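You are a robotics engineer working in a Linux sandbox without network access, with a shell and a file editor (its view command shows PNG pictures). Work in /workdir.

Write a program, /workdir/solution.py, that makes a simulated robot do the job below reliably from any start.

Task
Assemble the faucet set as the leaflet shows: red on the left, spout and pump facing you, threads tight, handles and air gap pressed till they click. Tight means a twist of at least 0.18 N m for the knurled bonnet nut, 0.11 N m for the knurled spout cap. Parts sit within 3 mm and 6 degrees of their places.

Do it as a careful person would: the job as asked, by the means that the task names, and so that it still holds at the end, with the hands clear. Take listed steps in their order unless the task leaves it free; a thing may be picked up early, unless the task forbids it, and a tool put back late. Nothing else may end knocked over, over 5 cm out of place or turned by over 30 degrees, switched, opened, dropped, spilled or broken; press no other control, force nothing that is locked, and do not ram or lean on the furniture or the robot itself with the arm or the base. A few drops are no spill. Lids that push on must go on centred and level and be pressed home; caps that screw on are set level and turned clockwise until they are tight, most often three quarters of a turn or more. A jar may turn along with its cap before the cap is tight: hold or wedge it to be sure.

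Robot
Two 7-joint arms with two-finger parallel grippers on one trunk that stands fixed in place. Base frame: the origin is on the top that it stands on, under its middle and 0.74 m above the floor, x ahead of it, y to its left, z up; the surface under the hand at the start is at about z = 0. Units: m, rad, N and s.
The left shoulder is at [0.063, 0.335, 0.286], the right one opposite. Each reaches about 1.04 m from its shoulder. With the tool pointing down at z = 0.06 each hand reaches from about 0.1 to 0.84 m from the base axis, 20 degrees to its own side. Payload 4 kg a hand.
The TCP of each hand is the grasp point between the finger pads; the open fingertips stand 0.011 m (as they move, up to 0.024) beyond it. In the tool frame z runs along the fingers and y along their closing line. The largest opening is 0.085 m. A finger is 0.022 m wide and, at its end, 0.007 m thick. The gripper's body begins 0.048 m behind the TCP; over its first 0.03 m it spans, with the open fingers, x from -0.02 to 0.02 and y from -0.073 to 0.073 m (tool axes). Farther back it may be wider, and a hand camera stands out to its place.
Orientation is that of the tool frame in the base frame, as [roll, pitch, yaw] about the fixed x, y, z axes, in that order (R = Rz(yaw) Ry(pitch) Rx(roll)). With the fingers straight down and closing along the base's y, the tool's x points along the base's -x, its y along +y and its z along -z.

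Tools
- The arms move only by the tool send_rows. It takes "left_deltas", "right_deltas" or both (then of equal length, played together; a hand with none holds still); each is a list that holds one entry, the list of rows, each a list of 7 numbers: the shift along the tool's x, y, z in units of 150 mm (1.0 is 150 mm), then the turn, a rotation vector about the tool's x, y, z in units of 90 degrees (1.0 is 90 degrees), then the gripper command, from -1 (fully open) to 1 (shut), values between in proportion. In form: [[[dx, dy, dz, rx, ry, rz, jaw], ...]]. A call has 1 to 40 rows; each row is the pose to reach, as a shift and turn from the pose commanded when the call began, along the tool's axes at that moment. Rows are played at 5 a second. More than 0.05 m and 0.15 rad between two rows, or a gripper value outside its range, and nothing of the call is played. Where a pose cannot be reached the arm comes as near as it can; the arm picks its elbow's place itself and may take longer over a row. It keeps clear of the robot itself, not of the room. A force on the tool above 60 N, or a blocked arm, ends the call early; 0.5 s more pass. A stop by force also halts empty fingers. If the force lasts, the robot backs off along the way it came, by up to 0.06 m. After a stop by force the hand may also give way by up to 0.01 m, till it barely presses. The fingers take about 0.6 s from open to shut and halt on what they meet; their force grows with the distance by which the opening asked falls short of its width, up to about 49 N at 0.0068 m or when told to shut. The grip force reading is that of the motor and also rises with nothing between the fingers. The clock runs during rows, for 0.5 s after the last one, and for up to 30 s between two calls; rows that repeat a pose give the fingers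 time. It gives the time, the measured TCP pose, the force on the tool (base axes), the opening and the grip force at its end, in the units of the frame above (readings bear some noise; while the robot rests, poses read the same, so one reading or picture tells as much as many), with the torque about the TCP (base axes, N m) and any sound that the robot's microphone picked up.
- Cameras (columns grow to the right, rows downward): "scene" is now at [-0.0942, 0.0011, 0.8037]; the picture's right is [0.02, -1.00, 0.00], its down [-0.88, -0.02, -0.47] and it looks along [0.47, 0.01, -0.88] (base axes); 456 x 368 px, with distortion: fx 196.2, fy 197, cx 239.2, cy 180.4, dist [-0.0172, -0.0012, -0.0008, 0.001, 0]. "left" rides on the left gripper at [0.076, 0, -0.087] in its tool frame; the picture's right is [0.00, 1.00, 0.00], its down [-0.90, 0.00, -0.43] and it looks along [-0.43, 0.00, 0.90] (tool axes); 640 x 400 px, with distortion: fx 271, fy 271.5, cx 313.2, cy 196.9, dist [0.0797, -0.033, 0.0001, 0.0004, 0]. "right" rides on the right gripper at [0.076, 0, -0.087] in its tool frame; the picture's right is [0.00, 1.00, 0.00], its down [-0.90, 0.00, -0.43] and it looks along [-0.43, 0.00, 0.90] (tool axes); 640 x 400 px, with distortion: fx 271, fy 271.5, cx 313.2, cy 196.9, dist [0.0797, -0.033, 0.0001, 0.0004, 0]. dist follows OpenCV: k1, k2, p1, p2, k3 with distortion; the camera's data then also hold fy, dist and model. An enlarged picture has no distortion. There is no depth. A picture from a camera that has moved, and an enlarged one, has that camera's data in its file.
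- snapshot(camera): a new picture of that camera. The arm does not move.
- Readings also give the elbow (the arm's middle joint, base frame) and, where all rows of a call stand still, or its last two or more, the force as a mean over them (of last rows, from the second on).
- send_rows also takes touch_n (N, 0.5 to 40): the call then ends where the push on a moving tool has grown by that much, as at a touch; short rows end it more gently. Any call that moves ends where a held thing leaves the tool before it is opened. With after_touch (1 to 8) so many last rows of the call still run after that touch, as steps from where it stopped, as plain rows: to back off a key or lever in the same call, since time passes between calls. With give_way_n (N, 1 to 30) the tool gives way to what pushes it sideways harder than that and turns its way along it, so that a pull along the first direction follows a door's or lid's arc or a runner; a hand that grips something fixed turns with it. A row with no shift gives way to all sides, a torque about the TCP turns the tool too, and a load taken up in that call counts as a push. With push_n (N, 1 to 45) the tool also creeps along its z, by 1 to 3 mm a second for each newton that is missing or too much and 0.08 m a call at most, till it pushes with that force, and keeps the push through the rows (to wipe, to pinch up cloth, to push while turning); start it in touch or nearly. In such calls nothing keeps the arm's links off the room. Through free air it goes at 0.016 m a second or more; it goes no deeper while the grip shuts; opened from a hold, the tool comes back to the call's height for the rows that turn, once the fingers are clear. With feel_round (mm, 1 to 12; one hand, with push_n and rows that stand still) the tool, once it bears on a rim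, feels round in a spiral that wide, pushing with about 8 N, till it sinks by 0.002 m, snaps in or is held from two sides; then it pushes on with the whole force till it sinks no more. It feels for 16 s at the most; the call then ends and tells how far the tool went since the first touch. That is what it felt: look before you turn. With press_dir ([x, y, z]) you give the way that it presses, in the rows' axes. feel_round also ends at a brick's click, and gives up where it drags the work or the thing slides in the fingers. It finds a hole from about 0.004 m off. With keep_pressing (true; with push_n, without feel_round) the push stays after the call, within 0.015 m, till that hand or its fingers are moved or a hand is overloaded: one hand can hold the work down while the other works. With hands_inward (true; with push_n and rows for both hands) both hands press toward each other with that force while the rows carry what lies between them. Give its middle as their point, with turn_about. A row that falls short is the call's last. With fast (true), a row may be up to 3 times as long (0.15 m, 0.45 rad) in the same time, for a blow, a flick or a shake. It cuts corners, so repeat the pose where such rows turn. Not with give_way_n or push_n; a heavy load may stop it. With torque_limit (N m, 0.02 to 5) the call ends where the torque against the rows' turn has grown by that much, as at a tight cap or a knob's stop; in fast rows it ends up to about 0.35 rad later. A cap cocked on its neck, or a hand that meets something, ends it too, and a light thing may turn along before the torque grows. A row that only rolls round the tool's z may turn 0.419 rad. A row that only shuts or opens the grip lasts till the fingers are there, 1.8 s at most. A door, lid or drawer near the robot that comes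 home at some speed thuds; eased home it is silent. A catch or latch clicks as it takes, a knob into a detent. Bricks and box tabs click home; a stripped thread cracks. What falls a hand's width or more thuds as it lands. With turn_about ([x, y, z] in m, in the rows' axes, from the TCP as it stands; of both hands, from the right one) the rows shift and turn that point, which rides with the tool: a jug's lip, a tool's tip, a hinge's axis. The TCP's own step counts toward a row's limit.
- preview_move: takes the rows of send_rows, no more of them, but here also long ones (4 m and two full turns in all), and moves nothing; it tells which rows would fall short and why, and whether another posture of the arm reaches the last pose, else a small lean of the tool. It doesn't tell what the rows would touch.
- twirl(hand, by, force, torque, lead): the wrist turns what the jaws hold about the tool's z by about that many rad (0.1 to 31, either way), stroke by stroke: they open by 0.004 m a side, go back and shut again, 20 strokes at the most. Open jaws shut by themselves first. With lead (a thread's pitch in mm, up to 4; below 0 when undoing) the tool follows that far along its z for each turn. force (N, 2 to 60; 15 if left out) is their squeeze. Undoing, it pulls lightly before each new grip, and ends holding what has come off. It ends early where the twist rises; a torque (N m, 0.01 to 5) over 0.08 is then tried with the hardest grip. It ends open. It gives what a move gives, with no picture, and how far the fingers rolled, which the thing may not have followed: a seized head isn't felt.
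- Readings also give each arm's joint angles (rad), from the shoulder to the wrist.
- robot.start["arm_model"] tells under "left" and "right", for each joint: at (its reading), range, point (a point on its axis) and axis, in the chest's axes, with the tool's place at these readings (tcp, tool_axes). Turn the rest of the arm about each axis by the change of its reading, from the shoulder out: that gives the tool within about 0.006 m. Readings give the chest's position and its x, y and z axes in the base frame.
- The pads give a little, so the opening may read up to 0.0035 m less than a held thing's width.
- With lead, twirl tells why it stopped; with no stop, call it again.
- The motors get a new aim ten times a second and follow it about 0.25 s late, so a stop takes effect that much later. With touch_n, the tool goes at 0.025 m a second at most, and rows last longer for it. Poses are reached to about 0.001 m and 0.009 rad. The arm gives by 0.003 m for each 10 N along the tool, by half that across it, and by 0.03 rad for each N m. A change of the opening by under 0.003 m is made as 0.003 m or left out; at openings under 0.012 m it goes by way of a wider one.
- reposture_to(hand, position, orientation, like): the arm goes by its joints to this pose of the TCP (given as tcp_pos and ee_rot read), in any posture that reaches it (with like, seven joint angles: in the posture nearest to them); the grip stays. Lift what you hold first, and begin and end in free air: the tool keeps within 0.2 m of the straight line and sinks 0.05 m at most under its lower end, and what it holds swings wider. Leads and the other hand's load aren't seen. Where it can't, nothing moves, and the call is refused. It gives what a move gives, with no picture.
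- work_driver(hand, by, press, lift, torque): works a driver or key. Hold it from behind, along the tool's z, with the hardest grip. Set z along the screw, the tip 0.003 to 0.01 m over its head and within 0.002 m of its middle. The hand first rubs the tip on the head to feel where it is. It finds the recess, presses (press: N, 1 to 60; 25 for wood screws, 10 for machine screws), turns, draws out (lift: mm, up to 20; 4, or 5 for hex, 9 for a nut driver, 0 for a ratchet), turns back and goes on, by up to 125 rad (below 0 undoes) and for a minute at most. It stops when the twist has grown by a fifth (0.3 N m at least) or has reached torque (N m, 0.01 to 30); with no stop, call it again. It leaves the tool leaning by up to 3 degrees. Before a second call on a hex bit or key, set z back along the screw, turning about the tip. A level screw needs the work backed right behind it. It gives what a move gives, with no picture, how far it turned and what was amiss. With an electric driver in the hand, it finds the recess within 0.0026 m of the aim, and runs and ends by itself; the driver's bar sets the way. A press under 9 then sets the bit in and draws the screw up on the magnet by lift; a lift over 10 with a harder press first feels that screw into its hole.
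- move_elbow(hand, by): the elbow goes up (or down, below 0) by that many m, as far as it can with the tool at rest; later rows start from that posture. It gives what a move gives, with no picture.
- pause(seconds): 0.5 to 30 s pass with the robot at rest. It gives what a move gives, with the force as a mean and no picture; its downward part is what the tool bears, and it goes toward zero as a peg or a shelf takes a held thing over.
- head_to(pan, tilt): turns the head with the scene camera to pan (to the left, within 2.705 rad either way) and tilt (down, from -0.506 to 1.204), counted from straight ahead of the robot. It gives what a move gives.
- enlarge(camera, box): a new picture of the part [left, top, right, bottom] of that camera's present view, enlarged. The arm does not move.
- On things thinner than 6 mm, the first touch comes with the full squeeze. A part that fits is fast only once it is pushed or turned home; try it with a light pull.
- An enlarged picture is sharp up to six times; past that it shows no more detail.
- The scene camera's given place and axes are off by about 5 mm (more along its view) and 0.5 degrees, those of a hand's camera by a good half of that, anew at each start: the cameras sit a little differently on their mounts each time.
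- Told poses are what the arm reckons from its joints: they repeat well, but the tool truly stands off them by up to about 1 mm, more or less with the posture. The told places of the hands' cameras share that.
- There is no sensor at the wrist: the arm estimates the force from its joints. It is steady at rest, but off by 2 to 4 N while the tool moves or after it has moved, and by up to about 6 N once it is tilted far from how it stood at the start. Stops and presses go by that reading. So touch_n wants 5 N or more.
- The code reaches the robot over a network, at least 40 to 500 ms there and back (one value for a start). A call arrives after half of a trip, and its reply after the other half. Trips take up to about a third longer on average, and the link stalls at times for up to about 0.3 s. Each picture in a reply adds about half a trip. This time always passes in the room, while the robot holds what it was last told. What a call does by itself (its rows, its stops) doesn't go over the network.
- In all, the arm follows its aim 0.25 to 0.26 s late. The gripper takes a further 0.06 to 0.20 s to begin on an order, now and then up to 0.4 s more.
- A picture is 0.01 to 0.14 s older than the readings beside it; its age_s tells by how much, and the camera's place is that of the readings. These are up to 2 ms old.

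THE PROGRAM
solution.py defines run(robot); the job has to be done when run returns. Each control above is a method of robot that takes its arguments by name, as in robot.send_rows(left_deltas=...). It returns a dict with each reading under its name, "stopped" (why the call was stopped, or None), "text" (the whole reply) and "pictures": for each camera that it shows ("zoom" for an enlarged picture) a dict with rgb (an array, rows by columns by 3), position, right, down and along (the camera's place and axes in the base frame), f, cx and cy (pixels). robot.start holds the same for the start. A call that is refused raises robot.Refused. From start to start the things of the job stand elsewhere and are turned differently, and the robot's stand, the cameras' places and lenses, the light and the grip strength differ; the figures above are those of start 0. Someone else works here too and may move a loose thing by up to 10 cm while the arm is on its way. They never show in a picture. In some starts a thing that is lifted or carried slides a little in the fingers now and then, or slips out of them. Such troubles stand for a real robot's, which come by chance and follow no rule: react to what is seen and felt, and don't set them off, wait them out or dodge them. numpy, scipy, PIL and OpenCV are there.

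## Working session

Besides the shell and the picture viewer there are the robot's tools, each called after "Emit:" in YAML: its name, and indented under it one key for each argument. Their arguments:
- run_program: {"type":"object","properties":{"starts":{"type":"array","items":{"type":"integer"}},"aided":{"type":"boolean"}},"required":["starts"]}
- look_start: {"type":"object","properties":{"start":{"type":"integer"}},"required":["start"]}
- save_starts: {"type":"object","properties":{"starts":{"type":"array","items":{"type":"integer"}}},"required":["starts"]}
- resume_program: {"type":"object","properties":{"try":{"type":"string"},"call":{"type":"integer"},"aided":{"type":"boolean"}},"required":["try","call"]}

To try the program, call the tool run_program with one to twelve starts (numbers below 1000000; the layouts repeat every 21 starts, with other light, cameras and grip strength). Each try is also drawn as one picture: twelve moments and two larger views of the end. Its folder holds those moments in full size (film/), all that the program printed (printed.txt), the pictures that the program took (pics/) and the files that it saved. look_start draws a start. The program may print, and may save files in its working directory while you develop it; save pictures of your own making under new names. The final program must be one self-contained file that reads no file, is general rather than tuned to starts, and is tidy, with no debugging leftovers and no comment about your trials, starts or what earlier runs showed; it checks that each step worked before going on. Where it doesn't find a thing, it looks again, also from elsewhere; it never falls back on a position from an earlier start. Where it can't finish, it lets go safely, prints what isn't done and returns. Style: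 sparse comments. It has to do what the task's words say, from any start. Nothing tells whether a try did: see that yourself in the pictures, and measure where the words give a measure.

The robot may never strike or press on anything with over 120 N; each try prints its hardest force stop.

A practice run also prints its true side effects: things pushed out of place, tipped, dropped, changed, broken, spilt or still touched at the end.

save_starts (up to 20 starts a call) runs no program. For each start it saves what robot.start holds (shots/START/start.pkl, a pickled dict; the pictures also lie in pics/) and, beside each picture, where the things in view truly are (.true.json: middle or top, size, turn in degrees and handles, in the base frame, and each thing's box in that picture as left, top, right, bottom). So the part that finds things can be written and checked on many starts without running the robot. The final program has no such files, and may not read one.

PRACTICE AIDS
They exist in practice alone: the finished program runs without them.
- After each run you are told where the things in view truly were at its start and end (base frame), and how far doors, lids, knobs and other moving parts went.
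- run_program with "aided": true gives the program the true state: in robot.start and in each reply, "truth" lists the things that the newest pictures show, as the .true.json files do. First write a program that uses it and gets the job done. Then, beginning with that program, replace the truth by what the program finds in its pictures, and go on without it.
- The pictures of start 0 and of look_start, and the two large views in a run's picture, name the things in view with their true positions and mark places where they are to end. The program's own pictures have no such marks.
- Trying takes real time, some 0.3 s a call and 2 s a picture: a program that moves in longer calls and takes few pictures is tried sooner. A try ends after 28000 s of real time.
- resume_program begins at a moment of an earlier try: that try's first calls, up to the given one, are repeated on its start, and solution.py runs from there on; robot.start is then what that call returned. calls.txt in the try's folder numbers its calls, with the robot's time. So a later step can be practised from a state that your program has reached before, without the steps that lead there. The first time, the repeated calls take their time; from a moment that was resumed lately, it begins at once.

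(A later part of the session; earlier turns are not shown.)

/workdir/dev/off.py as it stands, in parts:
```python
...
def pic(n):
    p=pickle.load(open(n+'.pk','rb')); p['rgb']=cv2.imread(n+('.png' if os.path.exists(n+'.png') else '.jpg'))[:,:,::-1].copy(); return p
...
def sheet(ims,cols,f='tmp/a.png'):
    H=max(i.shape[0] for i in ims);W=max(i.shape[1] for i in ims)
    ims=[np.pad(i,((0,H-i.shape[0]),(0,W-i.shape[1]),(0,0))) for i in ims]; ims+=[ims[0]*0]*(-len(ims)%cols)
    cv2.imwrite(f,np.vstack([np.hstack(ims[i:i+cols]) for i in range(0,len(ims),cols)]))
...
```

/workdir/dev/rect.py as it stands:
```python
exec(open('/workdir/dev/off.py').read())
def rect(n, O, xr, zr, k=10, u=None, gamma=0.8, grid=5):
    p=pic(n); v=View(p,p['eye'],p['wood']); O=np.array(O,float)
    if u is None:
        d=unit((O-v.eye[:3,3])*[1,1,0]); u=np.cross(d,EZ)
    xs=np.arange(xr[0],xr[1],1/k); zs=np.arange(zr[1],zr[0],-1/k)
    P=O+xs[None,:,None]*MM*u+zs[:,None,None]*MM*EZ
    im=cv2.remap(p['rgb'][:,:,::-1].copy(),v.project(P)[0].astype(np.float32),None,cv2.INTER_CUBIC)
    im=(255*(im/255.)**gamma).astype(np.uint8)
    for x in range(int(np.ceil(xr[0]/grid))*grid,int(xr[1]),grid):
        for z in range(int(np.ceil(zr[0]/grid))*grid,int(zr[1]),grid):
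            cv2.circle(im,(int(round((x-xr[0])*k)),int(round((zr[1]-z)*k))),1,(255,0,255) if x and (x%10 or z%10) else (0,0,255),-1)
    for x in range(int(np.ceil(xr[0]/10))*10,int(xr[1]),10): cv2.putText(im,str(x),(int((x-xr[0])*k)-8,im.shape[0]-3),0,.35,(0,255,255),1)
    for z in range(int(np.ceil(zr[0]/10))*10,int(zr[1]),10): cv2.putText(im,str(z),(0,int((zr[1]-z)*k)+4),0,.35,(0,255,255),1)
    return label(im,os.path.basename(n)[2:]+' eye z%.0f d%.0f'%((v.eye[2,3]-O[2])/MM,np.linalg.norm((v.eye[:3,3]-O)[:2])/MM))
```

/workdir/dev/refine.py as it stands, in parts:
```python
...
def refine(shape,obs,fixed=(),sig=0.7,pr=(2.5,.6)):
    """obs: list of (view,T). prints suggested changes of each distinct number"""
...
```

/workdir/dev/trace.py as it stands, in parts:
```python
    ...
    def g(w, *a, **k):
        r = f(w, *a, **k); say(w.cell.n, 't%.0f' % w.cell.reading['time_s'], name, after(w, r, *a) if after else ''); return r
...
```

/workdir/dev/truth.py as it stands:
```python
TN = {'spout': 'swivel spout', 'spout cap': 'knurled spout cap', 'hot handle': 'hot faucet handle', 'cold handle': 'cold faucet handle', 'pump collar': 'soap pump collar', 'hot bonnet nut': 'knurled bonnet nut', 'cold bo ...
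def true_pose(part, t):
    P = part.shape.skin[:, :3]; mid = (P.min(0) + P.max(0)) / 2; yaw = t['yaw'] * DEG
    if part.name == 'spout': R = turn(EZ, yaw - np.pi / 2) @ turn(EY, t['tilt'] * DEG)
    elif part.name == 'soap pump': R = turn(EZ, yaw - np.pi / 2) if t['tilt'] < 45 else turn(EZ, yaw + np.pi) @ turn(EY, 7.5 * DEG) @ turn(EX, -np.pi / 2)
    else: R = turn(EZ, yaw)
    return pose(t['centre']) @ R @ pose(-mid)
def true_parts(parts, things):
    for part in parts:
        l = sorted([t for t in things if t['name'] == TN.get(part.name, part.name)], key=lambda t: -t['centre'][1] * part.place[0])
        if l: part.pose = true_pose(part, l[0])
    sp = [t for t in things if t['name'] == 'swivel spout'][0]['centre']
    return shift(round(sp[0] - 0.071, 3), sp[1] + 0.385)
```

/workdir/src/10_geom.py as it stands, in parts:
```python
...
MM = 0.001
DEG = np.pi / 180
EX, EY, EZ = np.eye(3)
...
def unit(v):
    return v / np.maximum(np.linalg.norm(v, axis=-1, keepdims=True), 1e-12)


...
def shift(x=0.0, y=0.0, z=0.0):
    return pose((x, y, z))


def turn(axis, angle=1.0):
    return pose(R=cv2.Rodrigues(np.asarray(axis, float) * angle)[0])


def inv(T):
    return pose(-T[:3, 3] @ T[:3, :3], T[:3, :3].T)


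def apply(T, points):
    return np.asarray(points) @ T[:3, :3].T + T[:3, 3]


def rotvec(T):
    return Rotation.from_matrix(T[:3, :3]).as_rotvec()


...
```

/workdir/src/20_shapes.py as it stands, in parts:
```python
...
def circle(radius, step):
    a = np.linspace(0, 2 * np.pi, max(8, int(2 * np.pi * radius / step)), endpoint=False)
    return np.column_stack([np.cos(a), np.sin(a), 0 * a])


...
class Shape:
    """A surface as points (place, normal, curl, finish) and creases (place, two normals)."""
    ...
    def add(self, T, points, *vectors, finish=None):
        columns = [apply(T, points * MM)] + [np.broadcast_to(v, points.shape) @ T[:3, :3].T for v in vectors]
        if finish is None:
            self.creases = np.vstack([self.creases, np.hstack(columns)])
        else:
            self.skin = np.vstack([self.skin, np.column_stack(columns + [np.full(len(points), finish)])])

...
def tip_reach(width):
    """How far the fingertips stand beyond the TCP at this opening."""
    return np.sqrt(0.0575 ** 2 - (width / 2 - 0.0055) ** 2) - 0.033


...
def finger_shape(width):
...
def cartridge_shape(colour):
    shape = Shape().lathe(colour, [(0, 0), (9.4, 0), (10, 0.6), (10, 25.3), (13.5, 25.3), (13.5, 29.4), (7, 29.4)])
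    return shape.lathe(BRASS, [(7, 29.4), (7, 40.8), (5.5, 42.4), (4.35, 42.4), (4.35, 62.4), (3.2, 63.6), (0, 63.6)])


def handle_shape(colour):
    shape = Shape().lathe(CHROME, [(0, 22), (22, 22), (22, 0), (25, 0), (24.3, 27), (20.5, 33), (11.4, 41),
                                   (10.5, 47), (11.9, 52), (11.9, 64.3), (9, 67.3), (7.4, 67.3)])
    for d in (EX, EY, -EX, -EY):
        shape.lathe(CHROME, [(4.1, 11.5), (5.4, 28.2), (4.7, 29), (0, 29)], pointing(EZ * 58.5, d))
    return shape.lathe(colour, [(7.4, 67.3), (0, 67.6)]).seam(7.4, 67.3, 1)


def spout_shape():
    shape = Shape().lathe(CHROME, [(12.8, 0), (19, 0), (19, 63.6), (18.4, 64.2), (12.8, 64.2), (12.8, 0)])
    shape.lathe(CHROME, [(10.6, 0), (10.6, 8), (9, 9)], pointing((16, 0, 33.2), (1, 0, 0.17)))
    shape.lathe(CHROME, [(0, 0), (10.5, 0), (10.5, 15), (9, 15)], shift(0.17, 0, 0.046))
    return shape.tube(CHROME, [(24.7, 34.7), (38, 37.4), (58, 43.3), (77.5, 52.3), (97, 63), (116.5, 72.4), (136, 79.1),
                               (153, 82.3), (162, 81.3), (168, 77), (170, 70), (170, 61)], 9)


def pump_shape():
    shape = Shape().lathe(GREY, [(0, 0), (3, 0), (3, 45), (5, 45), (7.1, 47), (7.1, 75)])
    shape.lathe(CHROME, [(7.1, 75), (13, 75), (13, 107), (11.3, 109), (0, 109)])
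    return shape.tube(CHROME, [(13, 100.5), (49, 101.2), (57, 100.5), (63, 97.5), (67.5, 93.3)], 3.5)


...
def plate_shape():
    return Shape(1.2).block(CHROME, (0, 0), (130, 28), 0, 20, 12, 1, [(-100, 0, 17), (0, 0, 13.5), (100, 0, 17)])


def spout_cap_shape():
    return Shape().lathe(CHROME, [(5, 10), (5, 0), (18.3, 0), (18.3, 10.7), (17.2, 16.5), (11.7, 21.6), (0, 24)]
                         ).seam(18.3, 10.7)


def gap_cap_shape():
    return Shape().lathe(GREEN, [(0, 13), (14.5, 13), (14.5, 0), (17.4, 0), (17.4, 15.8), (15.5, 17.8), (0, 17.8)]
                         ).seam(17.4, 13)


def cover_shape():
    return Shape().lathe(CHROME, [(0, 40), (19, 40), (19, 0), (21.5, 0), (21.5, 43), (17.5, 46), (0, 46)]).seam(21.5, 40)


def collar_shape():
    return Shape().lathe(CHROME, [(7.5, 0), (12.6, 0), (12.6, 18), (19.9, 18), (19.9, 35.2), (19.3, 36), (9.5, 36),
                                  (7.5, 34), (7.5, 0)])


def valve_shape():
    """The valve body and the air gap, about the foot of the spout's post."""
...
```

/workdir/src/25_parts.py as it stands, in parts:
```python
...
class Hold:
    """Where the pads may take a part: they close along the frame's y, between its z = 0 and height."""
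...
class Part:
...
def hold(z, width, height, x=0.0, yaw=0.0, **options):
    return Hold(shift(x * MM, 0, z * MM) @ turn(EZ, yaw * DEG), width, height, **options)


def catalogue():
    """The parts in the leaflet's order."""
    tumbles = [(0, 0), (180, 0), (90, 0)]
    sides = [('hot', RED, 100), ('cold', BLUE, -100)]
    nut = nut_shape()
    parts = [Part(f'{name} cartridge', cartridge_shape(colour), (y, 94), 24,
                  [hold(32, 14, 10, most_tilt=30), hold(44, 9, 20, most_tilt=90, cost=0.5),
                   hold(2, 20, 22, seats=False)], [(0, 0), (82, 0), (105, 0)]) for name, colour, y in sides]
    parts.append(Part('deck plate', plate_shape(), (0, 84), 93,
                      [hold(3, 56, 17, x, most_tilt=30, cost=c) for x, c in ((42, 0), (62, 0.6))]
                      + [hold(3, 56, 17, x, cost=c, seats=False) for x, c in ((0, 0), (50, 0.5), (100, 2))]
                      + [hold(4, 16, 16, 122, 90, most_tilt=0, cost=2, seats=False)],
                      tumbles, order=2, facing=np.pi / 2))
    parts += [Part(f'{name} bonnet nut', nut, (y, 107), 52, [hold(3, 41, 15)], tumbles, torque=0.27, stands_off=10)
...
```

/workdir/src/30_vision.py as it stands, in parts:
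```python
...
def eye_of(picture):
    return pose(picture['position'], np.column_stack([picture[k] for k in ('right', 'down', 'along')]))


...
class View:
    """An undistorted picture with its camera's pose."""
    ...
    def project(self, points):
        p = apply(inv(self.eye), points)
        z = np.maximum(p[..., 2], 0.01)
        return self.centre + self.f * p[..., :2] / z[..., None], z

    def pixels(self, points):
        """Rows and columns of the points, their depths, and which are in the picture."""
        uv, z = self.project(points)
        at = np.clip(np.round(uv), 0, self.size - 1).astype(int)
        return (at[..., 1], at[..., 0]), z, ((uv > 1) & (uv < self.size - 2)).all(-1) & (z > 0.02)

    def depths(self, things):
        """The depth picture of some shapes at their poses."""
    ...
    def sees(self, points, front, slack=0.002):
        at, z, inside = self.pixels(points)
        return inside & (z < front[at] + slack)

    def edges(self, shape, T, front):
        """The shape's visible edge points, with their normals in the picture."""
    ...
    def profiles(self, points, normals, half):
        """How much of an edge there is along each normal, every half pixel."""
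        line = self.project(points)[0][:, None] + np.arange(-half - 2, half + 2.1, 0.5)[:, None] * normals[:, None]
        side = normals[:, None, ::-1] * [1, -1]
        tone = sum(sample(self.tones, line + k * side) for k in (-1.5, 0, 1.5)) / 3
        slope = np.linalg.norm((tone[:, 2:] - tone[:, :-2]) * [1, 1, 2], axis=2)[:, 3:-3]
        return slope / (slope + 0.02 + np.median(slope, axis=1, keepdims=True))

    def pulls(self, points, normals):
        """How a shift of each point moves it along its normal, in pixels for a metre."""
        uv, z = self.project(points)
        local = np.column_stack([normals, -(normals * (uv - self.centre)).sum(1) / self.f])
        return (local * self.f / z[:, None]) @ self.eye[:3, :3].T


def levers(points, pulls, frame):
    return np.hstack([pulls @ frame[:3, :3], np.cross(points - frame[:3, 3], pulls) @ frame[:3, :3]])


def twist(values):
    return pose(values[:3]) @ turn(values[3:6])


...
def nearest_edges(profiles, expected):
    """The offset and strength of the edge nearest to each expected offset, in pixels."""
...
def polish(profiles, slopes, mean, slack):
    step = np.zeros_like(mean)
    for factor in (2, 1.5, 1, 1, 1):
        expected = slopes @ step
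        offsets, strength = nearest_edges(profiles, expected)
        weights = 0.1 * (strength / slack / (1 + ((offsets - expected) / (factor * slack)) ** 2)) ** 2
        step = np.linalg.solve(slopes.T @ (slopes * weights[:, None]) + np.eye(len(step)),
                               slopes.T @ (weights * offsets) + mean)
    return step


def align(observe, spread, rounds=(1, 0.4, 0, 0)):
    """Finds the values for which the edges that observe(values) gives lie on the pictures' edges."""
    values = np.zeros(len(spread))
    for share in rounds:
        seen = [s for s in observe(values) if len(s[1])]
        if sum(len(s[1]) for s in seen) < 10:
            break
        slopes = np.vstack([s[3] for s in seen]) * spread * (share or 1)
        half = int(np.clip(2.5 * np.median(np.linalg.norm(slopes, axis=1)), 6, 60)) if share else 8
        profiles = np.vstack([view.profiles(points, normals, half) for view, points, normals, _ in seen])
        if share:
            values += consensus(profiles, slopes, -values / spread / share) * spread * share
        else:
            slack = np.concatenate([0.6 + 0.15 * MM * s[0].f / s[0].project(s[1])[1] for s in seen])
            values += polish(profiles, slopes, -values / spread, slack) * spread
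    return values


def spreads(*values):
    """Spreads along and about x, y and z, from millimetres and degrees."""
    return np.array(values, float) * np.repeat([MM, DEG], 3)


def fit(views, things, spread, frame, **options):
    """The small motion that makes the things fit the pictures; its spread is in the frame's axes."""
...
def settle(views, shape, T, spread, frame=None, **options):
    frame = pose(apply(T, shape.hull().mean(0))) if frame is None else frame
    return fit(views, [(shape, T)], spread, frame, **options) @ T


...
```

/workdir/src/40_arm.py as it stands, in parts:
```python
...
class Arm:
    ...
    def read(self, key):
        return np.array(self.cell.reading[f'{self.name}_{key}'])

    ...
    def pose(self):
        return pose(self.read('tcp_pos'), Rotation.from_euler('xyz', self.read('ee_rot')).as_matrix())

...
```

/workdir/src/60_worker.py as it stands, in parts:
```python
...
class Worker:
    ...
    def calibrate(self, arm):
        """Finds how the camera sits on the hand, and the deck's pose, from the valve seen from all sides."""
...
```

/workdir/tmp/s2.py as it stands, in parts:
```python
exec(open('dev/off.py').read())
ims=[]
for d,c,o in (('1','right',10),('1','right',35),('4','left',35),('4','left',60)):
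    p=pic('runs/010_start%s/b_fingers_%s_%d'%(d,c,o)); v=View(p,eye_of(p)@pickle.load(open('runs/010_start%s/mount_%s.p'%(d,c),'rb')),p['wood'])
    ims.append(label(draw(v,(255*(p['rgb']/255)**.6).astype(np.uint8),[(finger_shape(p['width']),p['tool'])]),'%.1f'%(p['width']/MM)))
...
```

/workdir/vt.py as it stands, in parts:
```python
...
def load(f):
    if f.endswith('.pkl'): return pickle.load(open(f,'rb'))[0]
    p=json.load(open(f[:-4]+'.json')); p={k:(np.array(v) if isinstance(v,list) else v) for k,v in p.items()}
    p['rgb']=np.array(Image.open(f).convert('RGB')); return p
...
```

View /workdir/tmp/a.png

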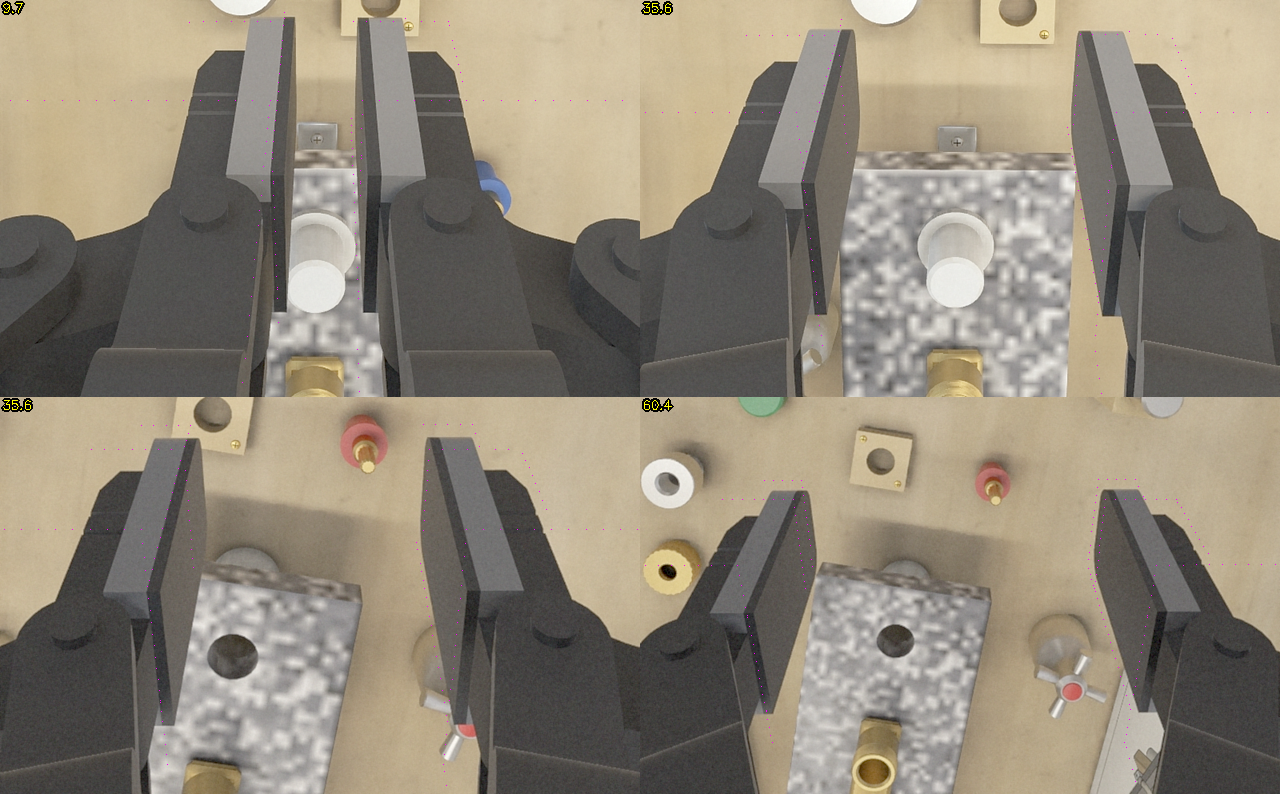

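```bash
cd /workdir && cat > tmp/f1.py <<'E'
exec(open('dev/off.py').read())
def lines(w,g):
    xh,t1,t2,L,dz,dy=g; tip=tip_reach(w)/MM+dz; y=w/2/MM+dy; out=[]
    for s in (-1,1):
        out+=[((xh,s*(y+t),tip-L+3),(xh,s*(y+t),tip-1),24) for t in (0,t1,t2)]
        out+=[((xh,s*(y+1),z),(xh,s*(y+t2-1),z),12) for z in (tip,)]+[((xh,s*(y+t1+.5),tip-L),(xh,s*(y+t2-1),tip-L),8)]
        if w>.02: out+=[((-xh,s*y,tip-L+3),(-xh,s*y,tip-2),16),((-xh+2,s*y,tip),(xh-2,s*y,tip),12)]
    return np.vstack([np.linspace(a,b,n) for a,b,n in out])*MM,np.vstack([np.tile(unit(np.subtract(b,a)),(n,1)) for a,b,n in out])
cams=[(d,c) for d in '140' for c in ('left','right')]; data=[]
for k,(d,c) in enumerate(cams):
    for o in (10,35,60,85):
        p=pic('runs/010_start%s/b_fingers_%s_%d'%(d,c,o)); v=View(p,inv(p['tool'])@eye_of(p),p['wood']); data.append((k,v,v.eye.copy(),p['width'],(10,35,60,85).index(o)))
M0=[pickle.load(open('runs/010_start%s/mount_%s.p'%c,'rb')) for c in cams]
m0=np.array([np.r_[M[:3,3],rotvec(M)] for M in M0]); g0=np.array([11,1.3,7.5,37.5,0,0.])
sp=np.r_[.3,.3,.3,1,1.5,.4,[.3]*4,np.tile(spreads(.8,.8,1,.12,.12,.12),6)]
def geo(x,j): g=g0+x[:6]; g[4]+=x[6+j]; return g
def observe(x):
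    for k,v,e,w,j in data:
        v.eye=e@twist(m0[k]+x[10+6*k:16+6*k]); P,A=lines(w,geo(x,j)); uv=v.project(P)[0]; N=unit(v.project(P+A*1e-4)[0]-uv)[:,::-1]*[1,-1]; ok=v.pixels(P)[2]
        pu=v.pulls(P,N); J=np.zeros((len(P),len(x)))
        for i in range(6): J[:,i]=((lines(w,geo(x,j)+np.eye(6)[i])[0]-P)*pu).sum(1)
        J[:,6+j]=J[:,4]; J[:,10+6*k:16+6*k]=-levers(P,pu,v.eye); yield v,P[ok],N[ok],J[ok]
# coarse per-camera first
x=np.zeros(len(sp))
for k in range(6):
    def ob(y):
        z=x.copy(); z[10+6*k:13+6*k]=y
        return [(v,P,N,J[:,10+6*k:13+6*k]) for (kk,*_),(v,P,N,J) in zip(data,observe(z)) if kk==k]
    x[10+6*k:13+6*k]=align(ob,np.full(3,1.2*MM),(1,.4,0))
for it in range(4):
    seen=list(observe(x)); S=np.vstack([s[3] for s in seen])*sp; pf=np.vstack([v.profiles(P,N,8) for v,P,N,_ in seen])
    x+=polish(pf,S,-x/sp,np.full(len(S),1.0))*sp
o,s=nearest_edges(np.vstack([v.profiles(P,N,8) for v,P,N,_ in observe(x)]),np.zeros(len(S)))
print(g0+x[:6],x[6:10],'inl',np.mean(abs(o)<1),np.median(abs(o)))
for k in range(6): print(cams[k],'change',x[10+6*k:13+6*k]/MM,x[13+6*k:16+6*k]/DEG,'mount',(m0[k]+x[10+6*k:16+6*k])/spreads(1,1,1,1,1,1))
E
OMP_NUM_THREADS=1 python3 tmp/f1.py
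```

```text
Traceback (most recent call last):
  File "/workdir/tmp/f1.py", line 33, in <module>
    o,s=nearest_edges(np.vstack([v.profiles(P,N,8) for v,P,N,_ in observe(x)]),np.zeros(len(S)))
        ~~~~~~~~~~~~~^^^^^^^^^^^^^^^^^^^^^^^^^^^^^^^^^^^^^^^^^^^^^^^^^^^^^^^^^^^^^^^^^^^^^^^^^^^
  File "/workdir/src/30_vision.py", line 140, in nearest_edges
    best = np.argmin(np.where(peak, np.abs(offsets - expected[:, None]) / (mid + 0.01), np.inf), axis=1)
                                           ~~~~~~~~^~~~~~~~~~~~~~~~~~~
ValueError: operands could not be broadcast together with shapes (5414,31) (5413,1) 
```

```bash
cd /workdir && sed -i 's/^o,s=nearest_edges.*/pf=np.vstack([v.profiles(P,N,8) for v,P,N,_ in observe(x)]); o,s=nearest_edges(pf,np.zeros(len(pf)))/' tmp/f1.py && OMP_NUM_THREADS=1 python3 tmp/f1.py
```

```text
[10.8   1.48  7.41 37.17 -0.72 -0.05] [-0.09  0.03  0.02  0.02] inl 0.7028075360177318 0.5430058605594281
('1', 'left') change [-0.35  0.18 -0.19] [-0.    0.    0.06] mount [ 0.35  0.08 -1.4  -0.07  0.04  0.04]
('1', 'right') change [-0.98 -0.94 -1.83] [ 0.03 -0.02 -0.12] mount [-0.7  -1.67 -3.44 -0.09 -0.06 -0.2 ]
('4', 'left') change [-1.06  0.19 -1.93] [-0.01  0.01  0.06] mount [-0.52 -0.16 -1.55  0.06  0.04  0.08]
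('4', 'right') change [-0.84  0.14  1.92] [-0.    0.03  0.04] mount [-1.24 -0.45  5.7   0.01 -0.17 -0.04]
('0', 'left') change [ 0.2  -0.67  1.94] [ 0.02  0.   -0.14] mount [-1.36 -1.79  6.18  0.3  -0.08 -0.18]
('0', 'right') change [ 2.5   0.27 -0.19] [-0.02  0.07 -0.07] mount [ 3.56 -1.66 -1.59 -0.14  0.06 -0.14]
```

```bash
cd /workdir && cat >> tmp/f1.py <<'E'
ims=[]
for i,((k,v,e,w,j),(v,P,N,_)) in enumerate(zip(data,observe(x))):
    pf=v.profiles(P,N,8); o,s=nearest_edges(pf,np.zeros(len(pf))); print(k,j,'%.2f'%np.mean(abs(o)<1),end=' | ')
    if (k,j) in ((1,1),(3,2),(4,1),(5,0)):
        d,c=cams[k]; im=(255*(pic('runs/010_start%s/b_fingers_%s_%d'%(d,c,(10,35,60,85)[j]))['rgb'][:300,:,::-1]/255)**.6).astype(np.uint8); im=cv2.resize(im,None,fx=1.25,fy=1.25)
        for u,oo in zip(v.project(P)[0],o): cv2.circle(im,tuple(((u+.5)*1.25).astype(int)),1,(0,255,0) if abs(oo)<1 else (0,0,255),-1)
        ims.append(im)
sheet(ims,2); print()
V=valve_shape()
for k,(d,c) in enumerate(cams):
    M=twist(m0[k]+x[10+6*k:16+6*k]); pickle.dump(M,open('runs/010_start%s/mountf_%s.p'%(d,c),'wb')); F=shift(.365,.05*(d=='0')); per=[]
    for n in sorted(glob.glob('runs/010_start%s/v*calibrate.pk'%d)):
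        p=pic(n[:-3])
        if p['cam']!=c: continue
        v=View(p,eye_of(p)@M,p['wood']); v.front=v.depths([(finger_shape(p['width']),p['tool'])]); C=pose(apply(F,(0,.06*(1 if c=='left' else -1),.12)))
        D=inv(C)@fit([v],[(V,F)],spreads(2,2,3,.3,.3,.3),C,rounds=(1,.4,0,0,0))@C; per.append(np.r_[D[:3,3]/MM,rotvec(D)/DEG])
    print(d,c,np.mean(per,0),np.std(per,0))
E
OMP_NUM_THREADS=1 python3 tmp/f1.py | tail -7
```

```text
0 0 0.60 | 0 1 0.75 | 0 2 0.66 | 0 3 0.70 | 1 0 0.62 | 1 1 0.69 | 1 2 0.71 | 1 3 0.67 | 2 0 0.77 | 2 1 0.84 | 2 2 0.78 | 2 3 0.72 | 3 0 0.27 | 3 1 0.76 | 3 2 0.73 | 3 3 0.67 | 4 0 0.54 | 4 1 0.80 | 4 2 0.78 | 4 3 0.72 | 5 0 0.78 | 5 1 0.68 | 5 2 0.72 | 5 3 0.78 | 
1 left [ 1.82 -0.2  -1.36 -0.04  0.02  0.04] [0.82 0.53 0.53 0.04 0.21 0.07]
1 right [-0.79  1.58  0.52 -0.01 -0.03 -0.15] [0.84 1.39 0.62 0.02 0.22 0.14]
4 left [ 0.28 -1.21  0.45 -0.02  0.03  0.03] [0.97 0.92 0.37 0.02 0.27 0.11]
4 right [ 0.68  0.9   1.42 -0.02  0.01 -0.09] [0.62 0.81 0.37 0.03 0.25 0.18]
0 left [-0.97 -0.66  1.28 -0.04 -0.01 -0.05] [0.64 0.69 0.28 0.05 0.18 0.14]
0 right [ 1.23 -1.86 -1.43  0.06 -0.02 -0.02] [1.23 1.61 1.06 0.05 0.28 0.17]
```

View /workdir/tmp/a.png

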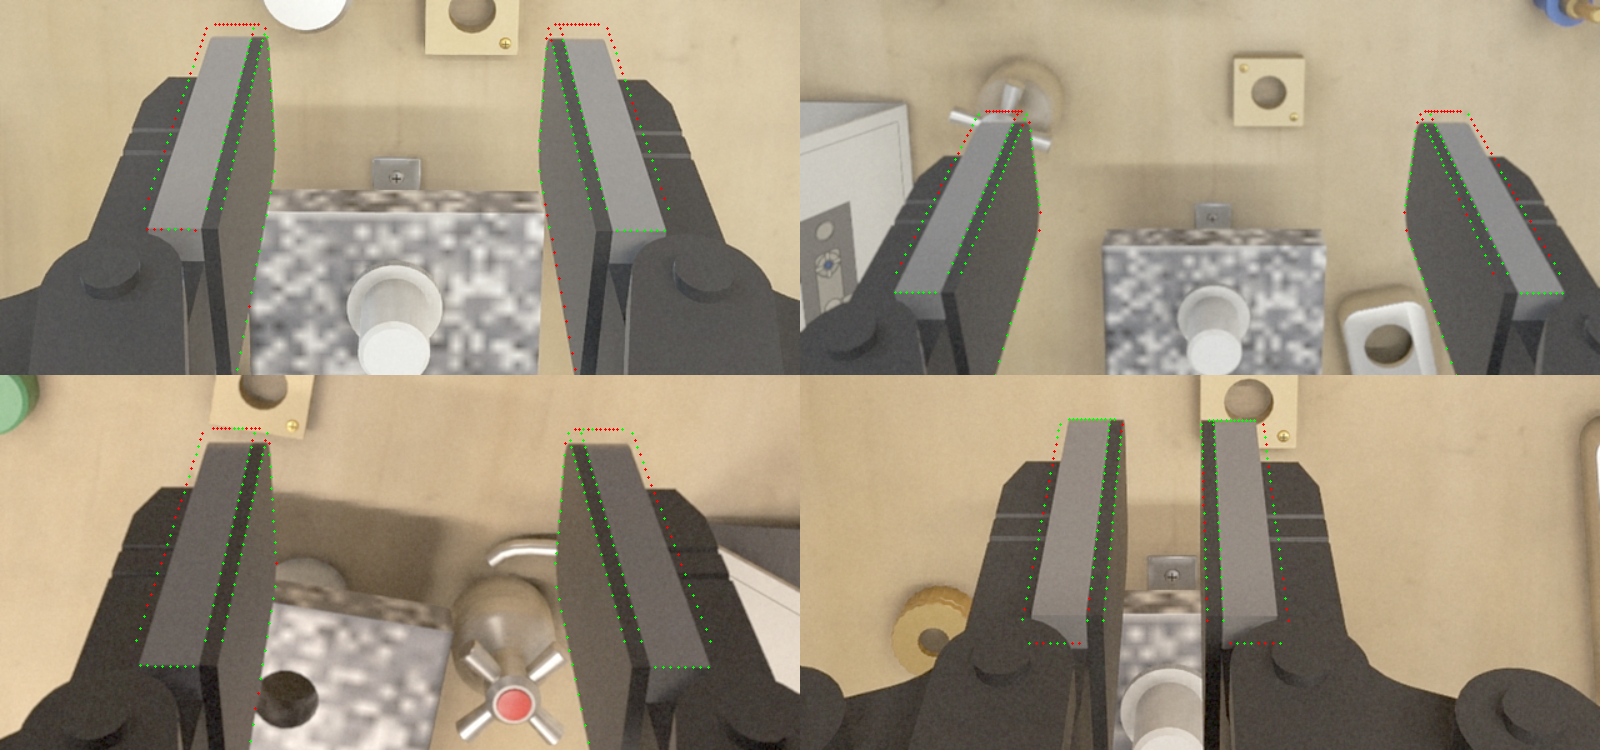

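```bash
cd /workdir && python3 - <<'E'
s=open('tmp/f1.py').read()
s=s.replace("xh,t1,t2,L,dz,dy=g;","xh,t1,t2,L,dz,dy,c=g;").replace("(xh,s*(y+t),tip-1),24)","(xh,s*(y+t),tip-4),24)").replace("for z in (tip,)]","for z in (tip-c,)]").replace("(-xh,s*y,tip-2),16),((-xh+2,s*y,tip),(xh-2,s*y,tip),12)","(-xh,s*y,tip-5),16),((-xh+4,s*y,tip),(xh-4,s*y,tip),12)")
s=s.replace("g0=np.array([11,1.3,7.5,37.5,0,0.])","g0=np.array([11,1.4,6.8,37.3,0,0.,2.5])").replace("sp=np.r_[.3,.3,.3,1,1.5,.4,[.3]*4,","sp=np.r_[.3,.3,.3,1,1.5,.4,1,[.3]*3,")
s=s.replace("g=g0+x[:6]; g[4]+=x[6+j]; return g","g=g0+x[:7]; g[4]+=x[6+j]*(j>0); return g").replace("for i in range(6): J[:,i]=((lines(w,geo(x,j)+np.eye(6)[i])","for i in range(7): J[:,i]=((lines(w,geo(x,j)+np.eye(7)[i])").replace("J[:,6+j]=J[:,4];","J[:,6+j]+=J[:,4]*(j>0);").replace("print(g0+x[:6],x[6:10]","print(g0+x[:7],x[7:10]").replace("for it in range(4)","for it in range(6)")
open('tmp/f1.py','w').write(s)
E
OMP_NUM_THREADS=1 python3 tmp/f1.py
```

```text
[10.82  1.49  6.61 37.15  0.18 -0.07  3.25] [0.08 0.09 0.11] inl 0.8684016242155776 0.37211981989575554
('1', 'left') change [-0.37  1.13 -2.09] [-0.03  0.02  0.06] mount [ 0.33  1.02 -3.31 -0.1   0.05  0.04]
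('1', 'right') change [-1.05 -1.29 -1.01] [ 0.06 -0.01 -0.19] mount [-0.77 -2.02 -2.62 -0.06 -0.05 -0.27]
('4', 'left') change [-1.07 -0.17 -1.05] [0.06 0.01 0.07] mount [-0.53 -0.52 -0.67  0.13  0.04  0.09]
('4', 'right') change [-0.86 -0.23  2.88] [-0.    0.04  0.05] mount [-1.27 -0.82  6.67  0.01 -0.15 -0.03]
('0', 'left') change [ 0.15 -1.04  2.83] [ 0.03  0.01 -0.18] mount [-1.41 -2.16  7.07  0.31 -0.07 -0.22]
('0', 'right') change [ 2.55  1.14 -2.03] [-0.06  0.04 -0.08] mount [ 3.61 -0.78 -3.43 -0.18  0.03 -0.15]
0 0 0.54 | 0 1 0.92 | 0 2 0.62 | 0 3 0.90 | 1 0 0.91 | 1 1 1.00 | 1 2 0.99 | 1 3 0.94 | 2 0 0.88 | 2 1 0.93 | 2 2 0.95 | 2 3 0.96 | 3 0 0.30 | 3 1 1.00 | 3 2 0.99 | 3 3 0.94 | 4 0 0.55 | 4 1 0.99 | 4 2 1.00 | 4 3 0.97 | 5 0 0.82 | 5 1 0.80 | 5 2 0.86 | 5 3 0.81 | 
1 left [ 1.68 -0.33  0.01 -0.03  0.01  0.02] [1.1  0.65 0.48 0.03 0.15 0.06]
1 right [-0.79  1.63 -0.16  0.01 -0.03 -0.12] [1.03 1.46 0.62 0.02 0.22 0.14]
4 left [ 0.32 -1.23 -0.4  -0.04  0.04  0.04] [1.06 0.98 0.41 0.03 0.25 0.11]
4 right [ 0.73  0.9   0.59 -0.   -0.   -0.1 ] [0.72 0.77 0.32 0.02 0.25 0.17]
0 left [-0.85 -0.66  0.58 -0.05 -0.04 -0.04] [0.64 0.65 0.3  0.05 0.18 0.14]
0 right [ 1.24 -1.88  0.37  0.04 -0.01 -0.03] [1.8  1.62 1.09 0.04 0.29 0.17]
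```

```bash
cd /workdir
cat tmp/p1.py; grep -n "def finger_shape" -A9 src/20_shapes.py
```

```text
exec(open('dev/off.py').read()); exec(open('dev/truth.py').read())
class Rb: pass
for s in map(int,sys.argv[1:]):
    r=Rb(); r.start=pickle.load(open(f'shots/{s}/start.pkl','rb')); c=Cell(r); b=Bench(c.arms)
    import json
    th=list({(t['name'],tuple(t['centre'])):t for cam in ('scene','left','right') for t in json.load(open(f'shots/{s}/pics/000_{cam}.true.json'))['things']}.values())
    b.pose=true_parts(b.parts,th)
    for a in c.arms: a.deck=b.pose
    if os.path.exists(f'runs/008_start{s}'):
        for n in ('out_left','in_left','in_right','out_right'):
            p=pic(f'runs/008_start{s}/{n}'); cam=p['cam']; v=View(p,eye_of(p),c.wood[cam]); v.front=v.depths([(finger_shape(.085),p['left' if cam=='left' else 'right_'])]); b.note(v)
    cv2.imwrite(f'tmp/rel{s}.png',cv2.applyColorMap((np.sqrt(b.relief().top[100:550]/.36)*255).astype(np.uint8)[::-1,::-1],cv2.COLORMAP_TURBO))
    out=[];t0=time.time()
    for part in b.parts:
        m=b.plan(part); tag=''
        if m and not m.seats:
            part.pose=m.put.tool@inv(m.grip.tool); tag='(via %s%.0f w%d c%.1f)'%(m.arm.name[0],np.arccos(-m.take.tool[2,2])/DEG,m.grip.width/MM,m.cost); m=b.plan(part)
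        if m is None or not m.seats: out.append(part.name+tag+' NONE')
        elif m.cost>4 or tag or m.take.slide.any(): out.append('%s%s %s%.0f/%.0f c%.1f+%.1f+%.1f%s'%(part.name,tag,m.arm.name[0],np.arccos(-m.take.tool[2,2])/DEG,np.arccos(-m.put.tool[2,2])/DEG,m.grip.cost,m.take.cost,m.put.cost,' slide%d'%(np.linalg.norm(m.take.slide)/MM) if m.take.slide.any() else ''))
        part.pose=b.place(part)
    print(s,'%.0fs'%(time.time()-t0),' | '.join(out),flush=True)
103:def finger_shape(width):
104-    tip, w = tip_reach(width) / MM, width / 2 / MM
105-    shape = Shape(2)
106-    for half, thick, low, high in [(11, 7.5, tip - 7, tip), (11, 13.5, tip - 36, tip - 7), (19, 32, -50, tip - 36)]:
107-        for side in (-1, 1):
108-            shape.block(DARK, (0, side * (w + thick / 2)), (half, thick / 2), low, high)
109-    return shape
110-
111-
112-@by_millimetre
```

```bash
cd /workdir && grep -v -E "reposture_to$|^booth" runs/009_start12/log.txt | cut -c1-200 | tail -32
```

```text
305 load w40.8 moved [-0.2 -0.2  0.8] [ 0.2 -0.4  0. ] like 0.69 0.91 0.98 err[ 0.7  2.1 -7.6] lean 1/2
310 load w40.8 moved [0.3 0.2 0.8] [-0.2  0.5 -0. ] like 0.92 0.90 0.98 err[-2.4 -0.6 -8.6] lean 0/1
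311 t763 sight_place shift [-0.8  1.  -0. ]
    > 314 send_rows stopped in row 14 (left hand): touch; the commanded pose now lies on the row's line, as far along as the tool got
314 t769 touch 28.9 F [0.6 0.5 0.2] (array([  5., 101., 153.]), -89.0, 2, [0.143, 0.163])
    > 315 send_rows the left tool went since the first touch: [-0.0032, 0.0001, -0.0082] | stopped in row 10 (left hand): it sank and bears again, or is held from two sides; the commanded pose is now 
315 t774 felt 0.2 F [-0.6 -0.3  1.5] (array([  0., 100., 124.]), -93.0, 0, [0.115, 0.134])
316 t777 pushed 0.2 F [-1.8  1.3 10.1] (array([  0., 100., 124.]), -93.0, 0, [0.115, 0.133])
317 load w40.3 moved [-0.7 -0.  -0.6] [0.1 0.2 0. ] like 0.93 0.91 0.70 err[-1.7 -0.2 -7.4] lean 1/0
317 t777 seen 0.6 F [-1.8  1.3 10.1] (array([  0., 100., 124.]), -93.0, 0, [0.115, 0.133])
324 t796 sight_place shift [-0.2 -0.  -0. ]
    > 327 twirl fingers rolled: 14.137 | strokes: 6
327 t864 twirl -2.3 F [ 0.1 -0.7  1. ] (array([  0., 100., 121.]), 175.0, 0, [0.112, 0.13])
    > 328 twirl fingers rolled: 4.259 | strokes: 4 | stopped: the twist at the wrist rose to the torque asked for
328 t902 twirl -3.6 F [ 0.6 -0.1 -0.7] (array([  0., 100., 120.]), -95.0, 0, [0.111, 0.129])
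331 t906 done 0.0 F [ 1.  -0.2 -1.4] (array([  0., 100., 120.]), -95.0, 0, [0.111, 0.129])
===== cold bonnet nut real 1307
334 t914 spot 0.13 like 0.49 0.92 1.00 err[ 0.9 -0.7  0. ] lean 0/0
334 t914 approach left w41 tilt 15/15 cost 0.1 0.0 0.8 seats True at [ 171.3 -236.1   27.6]
336 t917 spot 0.03 like 0.50 0.90 1.00 err[ 0.2 -1.  -0. ] lean 0/0
343 load w40.8 moved [-3.9 -0.5  6.4] [ 0.3  1.6 -0.1] like 0.88 0.97 0.98 err[ 1.3 -0.7 -7.1] lean 2/0
347 load w40.8 moved [ 0.4 -0.1 -1.7] [ 0.2 -0.7  0. ] like 0.91 0.91 0.98 err[-2.7  0.9 -8.9] lean 1/2
348 t941 sight_place shift [-0.1  0.4 -0. ]
    > 351 send_rows stopped in row 15 (left hand): touch; the commanded pose now lies on the row's line, as far along as the tool got
351 t948 touch 29.4 F [ 0.5 -0.5  0.2] (array([ -12., -101.,  154.]), -20.0, 2, [0.144, 0.164])
    > 352 send_rows the left tool went since the first touch: [0.0032, 0.0053, -0.0073] | stopped in row 10 (left hand): it sank and bears again, or is held from two sides; the commanded pose is now t
352 t962 felt 22.1 F [ 2.4 -0.2  1. ] (array([-10., -96., 149.]), -26.0, 33, [0.126, 0.172])
353 t964 pushed 21.9 F [0.2 2.5 9.1] (array([-10., -96., 149.]), -26.0, 34, [0.126, 0.172])
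354 load w40.8 moved [ 2.2 -0.2 -3.6] [ 0.2  7.4 -0. ] like 0.64 0.84 0.93 err[ 3.9  1.3 -6.3] lean 9/34
354 t964 seen 26.9 F [0.2 2.5 9.1] (array([-10., -96., 149.]), -26.0, 34, [0.126, 0.172])
!!!!! 355 cold bonnet nut it does not go on
    > 356 send_rows stopped in row 40 (left hand): the held thing left the tool; the commanded pose is now the measured one
```

```bash
cd /workdir && python3 - <<'E'
s=open('src/20_shapes.py').read()
s=s.replace("** 2) - 0.033\n","** 2) - 0.0328\n")
s=s.replace("[(11, 7.5, tip - 7, tip), (11, 13.5, tip - 36, tip - 7), (19, 32, -50, tip - 36)]","[(11, 7, tip - 37, tip), (9, 13, tip - 33, tip - 7), (19, 32, -50, tip - 33)]")
s=s.replace('''@by_millimetre
def hand_points''','''def pad_shape(width):
    """The edges of the finger pads that the hand's camera sees."""
    tip, shape = tip_reach(width) / MM, Shape()
    for side in (-1, 1):
        y = side * (width / 2 / MM + np.array([-0.07, 1.42, 6.54]))
        lines = [((10.8, at, tip - 34), (10.8, at, tip - 4), EX, EY) for at in y]
        lines += [((10.8, y[1], z), (10.8, y[2], z), EX, EZ) for z in (tip - 3.2, tip - 37.1)]
        lines += [((-10.8, y[0], tip - 34), (-10.8, y[0], tip - 5), EX, -side * EY),
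                  ((-7, y[0], tip), (7, y[0], tip), EZ, -side * EY)]
        for a, b, *normals in lines:
            shape.add(pose(), np.linspace(a, b, 24), *normals)
    return shape


@by_millimetre
def hand_points''')
open('src/20_shapes.py','w').write(s)
s=open('src/25_parts.py').read()
i=s.index("    parts = [Part(f'{name} cartridge'")
s=s[:i]+'''    parts = [Part(f'{name} cartridge', cartridge_shape(colour), (y, 93.7), 25.3,
                  [hold(31, 14, 10, most_tilt=30), hold(44, 9, 19, most_tilt=90, cost=0.5),
                   hold(2, 20, 22, seats=False)], [(0, 0), (82, 0), (105, 0)]) for name, colour, y in sides]
    parts.append(Part('deck plate', plate_shape(), (0, 84), 95,
                      [hold(3, 56, 17, x, most_tilt=30, cost=c) for x, c in ((42, 0), (62, 0.6))]
                      + [hold(3, 56, 17, x, cost=c, seats=False) for x, c in ((0, 0), (50, 0.5), (100, 2))]
                      + [hold(4, 16, 16, 122, 90, most_tilt=0, cost=2, seats=False)],
                      tumbles, order=2, facing=np.pi / 2))
    parts += [Part(f'{name} bonnet nut', nut, (y, 111), 46.3, [hold(3, 40.5, 15)], tumbles, torque=0.27, stands_off=4.5)
              for name, _, y in sides]
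    parts.append(Part('spout', spout_shape(), (0, 104), 75,
                      [hold(29, 18, 20, 55, most_tilt=30),
                       Hold(shift(0.055, 0.008, 0.042) @ turn(EX, np.pi / 2), 19, 16, 45),
                       Hold(shift(0.055, -0.008, 0.042) @ turn(EX, -np.pi / 2), 19, 16, 45)],
                      [(0, 0), (90, 3), (-90, 3)], order=1, facing=np.pi,
                      stands=[shift(z=0.011) @ turn(EY, 3 * DEG)]))
    parts.append(Part('spout cap', spout_cap_shape(), (0, 169), 10, [hold(2, 36.5, 12)], tumbles,
                      torque=0.18, stands_off=5))
    parts += [Part(f'{name} handle', handle_shape(colour), (y, 105), 52.3,
                   [hold(8, 49, 18, yaw=45), hold(49, 58, 18, most_tilt=45, cost=1.5)],
                   [(0, 0), (180, 0), (90, 0)], order=4, clicks=True, stands_off=3) for name, colour, y in sides]
    parts.append(Part('air gap cap', gap_cap_shape(), (-178, 106), 13, [hold(3, 35, 13)], tumbles,
                      clicks=True, stands_off=3))
    parts.append(Part('pump collar', collar_shape(), (178, 66), 18, [hold(21, 40, 15)], tumbles))
    parts.append(Part('air gap cover', cover_shape(), (-178, 88), 36, [hold(20, 43, 24)], tumbles,
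                      clicks=True, stands_off=3))
    parts.append(Part('soap pump', pump_shape(), (178, 27), 75,
                      [hold(84, 26, 24, most_tilt=30), hold(71, 26, 22, yaw=90, most_tilt=90),
                       hold(65, 26, 22, yaw=90, most_tilt=60, cost=0.3), hold(50, 14, 22, yaw=90, cost=1, seats=False),
                       Hold(shift(0.032, 0.004, 0.1) @ turn(EX, np.pi / 2), 7, 8, 30, 1, False),
                       Hold(shift(0.032, -0.004, 0.1) @ turn(EX, -np.pi / 2), 7, 8, 30, 1, False)],
                      [(90, 7.5), (-90, 7.5)], order=1, facing=np.pi, sinks=13, stands=[shift(z=0.003)]))
    return parts

'''
open('src/25_parts.py','w').write(s)
E
cat > tmp/f2.py <<'E'
exec(open('dev/off.py').read())
def mount(p):
    v=View(p,eye_of(p),p['wood']); sh=pad_shape(p['width']); T=p['tool']; frame=pose(T[:3,3],v.eye[:3,:3]); res=[]
    for d in (0,-4,4):
        S=settle([v],sh,pose(d*MM*v.eye[:3,2])@T,spreads(2,2,2,.1,.1,.1),frame,rounds=(1,.4,.15,0,0))
        P,N=v.edges(sh,S,v.front); o,s=nearest_edges(v.profiles(P,N,8),np.zeros(len(P))); M=inv(v.eye)@T@inv(S)@v.eye
        res.append((np.mean(abs(o)<.8),np.r_[M[:3,3]/MM,rotvec(M)/DEG]))
    return res
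for d in '140':
    for c in ('left','right'):
        for o in (60,85):
            r=mount(pic('runs/010_start%s/b_fingers_%s_%d'%(d,c,o))); print(d,c,o,np.array([x[0] for x in r]),max(r,key=lambda x:x[0])[1])
E
OMP_NUM_THREADS=1 python3 tmp/f2.py; cat tmp/p2.py
```

```text
1 left 60 [0.82 0.82 0.96] [ 0.4   1.23 -4.25  0.    0.01  0.01]
1 left 85 [0.88 0.81 0.91] [ 0.39  1.34 -3.53  0.    0.01  0.02]
1 right 60 [0.84 0.74 0.89] [-0.65 -1.74 -3.04 -0.    0.   -0.01]
1 right 85 [0.83 0.82 0.83] [-0.52 -1.62 -2.96 -0.   -0.   -0.01]
4 left 60 [0.9  0.86 0.87] [-0.61 -0.7  -0.59  0.    0.01  0.01]
4 left 85 [0.9  0.83 0.84] [-0.48 -0.68 -0.6   0.    0.01  0.02]
4 right 60 [0.74 0.97 0.64] [-1.56 -0.79  6.71 -0.    0.   -0.01]
4 right 85 [0.66 0.91 0.56] [-1.54 -0.82  6.53 -0.   -0.   -0.01]
0 left 60 [0.71 0.74 0.63] [-1.35 -1.71  5.06 -0.    0.   -0.01]
0 left 85 [0.76 0.8  0.65] [-1.23 -1.63  5.23 -0.   -0.   -0.  ]
0 right 60 [0.83 0.79 0.92] [ 3.84 -0.22 -3.61  0.   -0.01 -0.02]
0 right 85 [0.8  0.81 0.85] [ 3.81 -0.16 -4.19  0.   -0.01 -0.02]
exec(open('dev/off.py').read())
for p in catalogue():
    import collections
    d=collections.defaultdict(list)
    for g in p.grips: d[round(g.width/MM),g.seats].append(round(np.arccos(np.clip(-g.tool[2,2],-1,1))/DEG))
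    print(p.name,{k:(len(v),sorted(set(v))) for k,v in d.items()})
```

```bash
cd /workdir && python3 - <<'E'
s=open('src/30_vision.py').read()
s=s.replace("for factor in (2, 1.5, 1, 1, 1):","for factor in (3, 2.5, 2, 2, 1.5, 1.5, 1, 1, 1, 1):").replace("weights = 0.1 * (strength","weights = 0.3 * (strength").replace("0.6 + 0.15 * MM * s[0].f","0.6 + 0.08 * MM * s[0].f")
open('src/30_vision.py','w').write(s)
E
sed -i 's/spreads(2,2,2,.1,.1,.1)/spreads(2,2,3,.25,.25,.25)/' tmp/f2.py; export OMP_NUM_THREADS=1;  python3 tmp/f2.py; python3 tmp/p2.py
```

```text
1 left 60 [0.98 0.97 0.99] [ 0.31  1.33 -4.29  0.05  0.08  0.1 ]
1 left 85 [0.95 0.95 0.95] [ 0.33  1.46 -3.55  0.06  0.08  0.11]
1 right 60 [0.96 0.96 0.96] [-0.95 -1.9  -2.78 -0.02  0.06 -0.27]
1 right 85 [0.93 0.93 0.92] [-0.82 -1.91 -2.47 -0.04 -0.   -0.31]
4 left 60 [0.92 0.92 0.91] [-0.7  -0.49 -0.65  0.11  0.1   0.13]
4 left 85 [0.94 0.94 0.95] [-0.56 -0.48 -0.7   0.1   0.1   0.13]
4 right 60 [0.98 0.98 0.69] [-1.71 -0.81  6.81 -0.    0.05 -0.08]
4 right 85 [0.92 0.92 0.61] [-1.59 -0.85  6.6  -0.01 -0.   -0.06]
0 left 60 [0.97 0.98 0.66] [-1.49 -2.62  7.12  0.03 -0.03 -0.25]
0 left 85 [0.95 0.92 0.65] [-1.4  -2.55  7.22  0.02 -0.05 -0.24]
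0 right 60 [0.96 0.94 0.96] [ 4.02 -0.06 -3.63  0.09 -0.15 -0.16]
0 right 85 [0.93 0.93 0.94] [ 3.9  -0.11 -4.1   0.07 -0.14 -0.2 ]
hot cartridge {(14, True): (4, [15, 30]), (9, True): (13, [0, 15, 30, 45, 60, 75, 90]), (20, False): (3, [0, 105])}
cold cartridge {(14, True): (4, [15, 30]), (9, True): (13, [0, 15, 30, 45, 60, 75, 90]), (20, False): (3, [0, 105])}
deck plate {(56, True): (20, [0, 15, 30]), (56, False): (59, [0, 15, 30, 45, 60, 75, 90, 105, 120, 135]), (16, False): (2, [0])}
hot bonnet nut {(40, True): (19, [0, 15, 30, 45, 60, 75, 90, 105, 120, 135])}
cold bonnet nut {(40, True): (19, [0, 15, 30, 45, 60, 75, 90, 105, 120, 135])}
spout {(18, True): (9, [0, 15, 30])}
spout cap {(36, True): (19, [0, 15, 30, 45, 60, 75, 90, 105, 120, 135])}
hot handle {(49, True): (38, [0, 15, 30, 45, 60, 75, 90, 105, 120, 135]), (58, True): (14, [0, 15, 30, 45])}
cold handle {(49, True): (38, [0, 15, 30, 45, 60, 75, 90, 105, 120, 135]), (58, True): (14, [0, 15, 30, 45])}
air gap cap {(35, True): (19, [0, 15, 30, 45, 60, 75, 90, 105, 120, 135])}
pump collar {(40, True): (19, [0, 15, 30, 45, 60, 75, 90, 105, 120, 135])}
air gap cover {(43, True): (19, [0, 15, 30, 45, 60, 75, 90, 105, 120, 135])}
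soap pump {(26, True): (26, [0, 15, 30, 45, 60, 75, 90]), (14, False): (16, [90, 105, 120, 135]), (7, False): (20, [90])}
```

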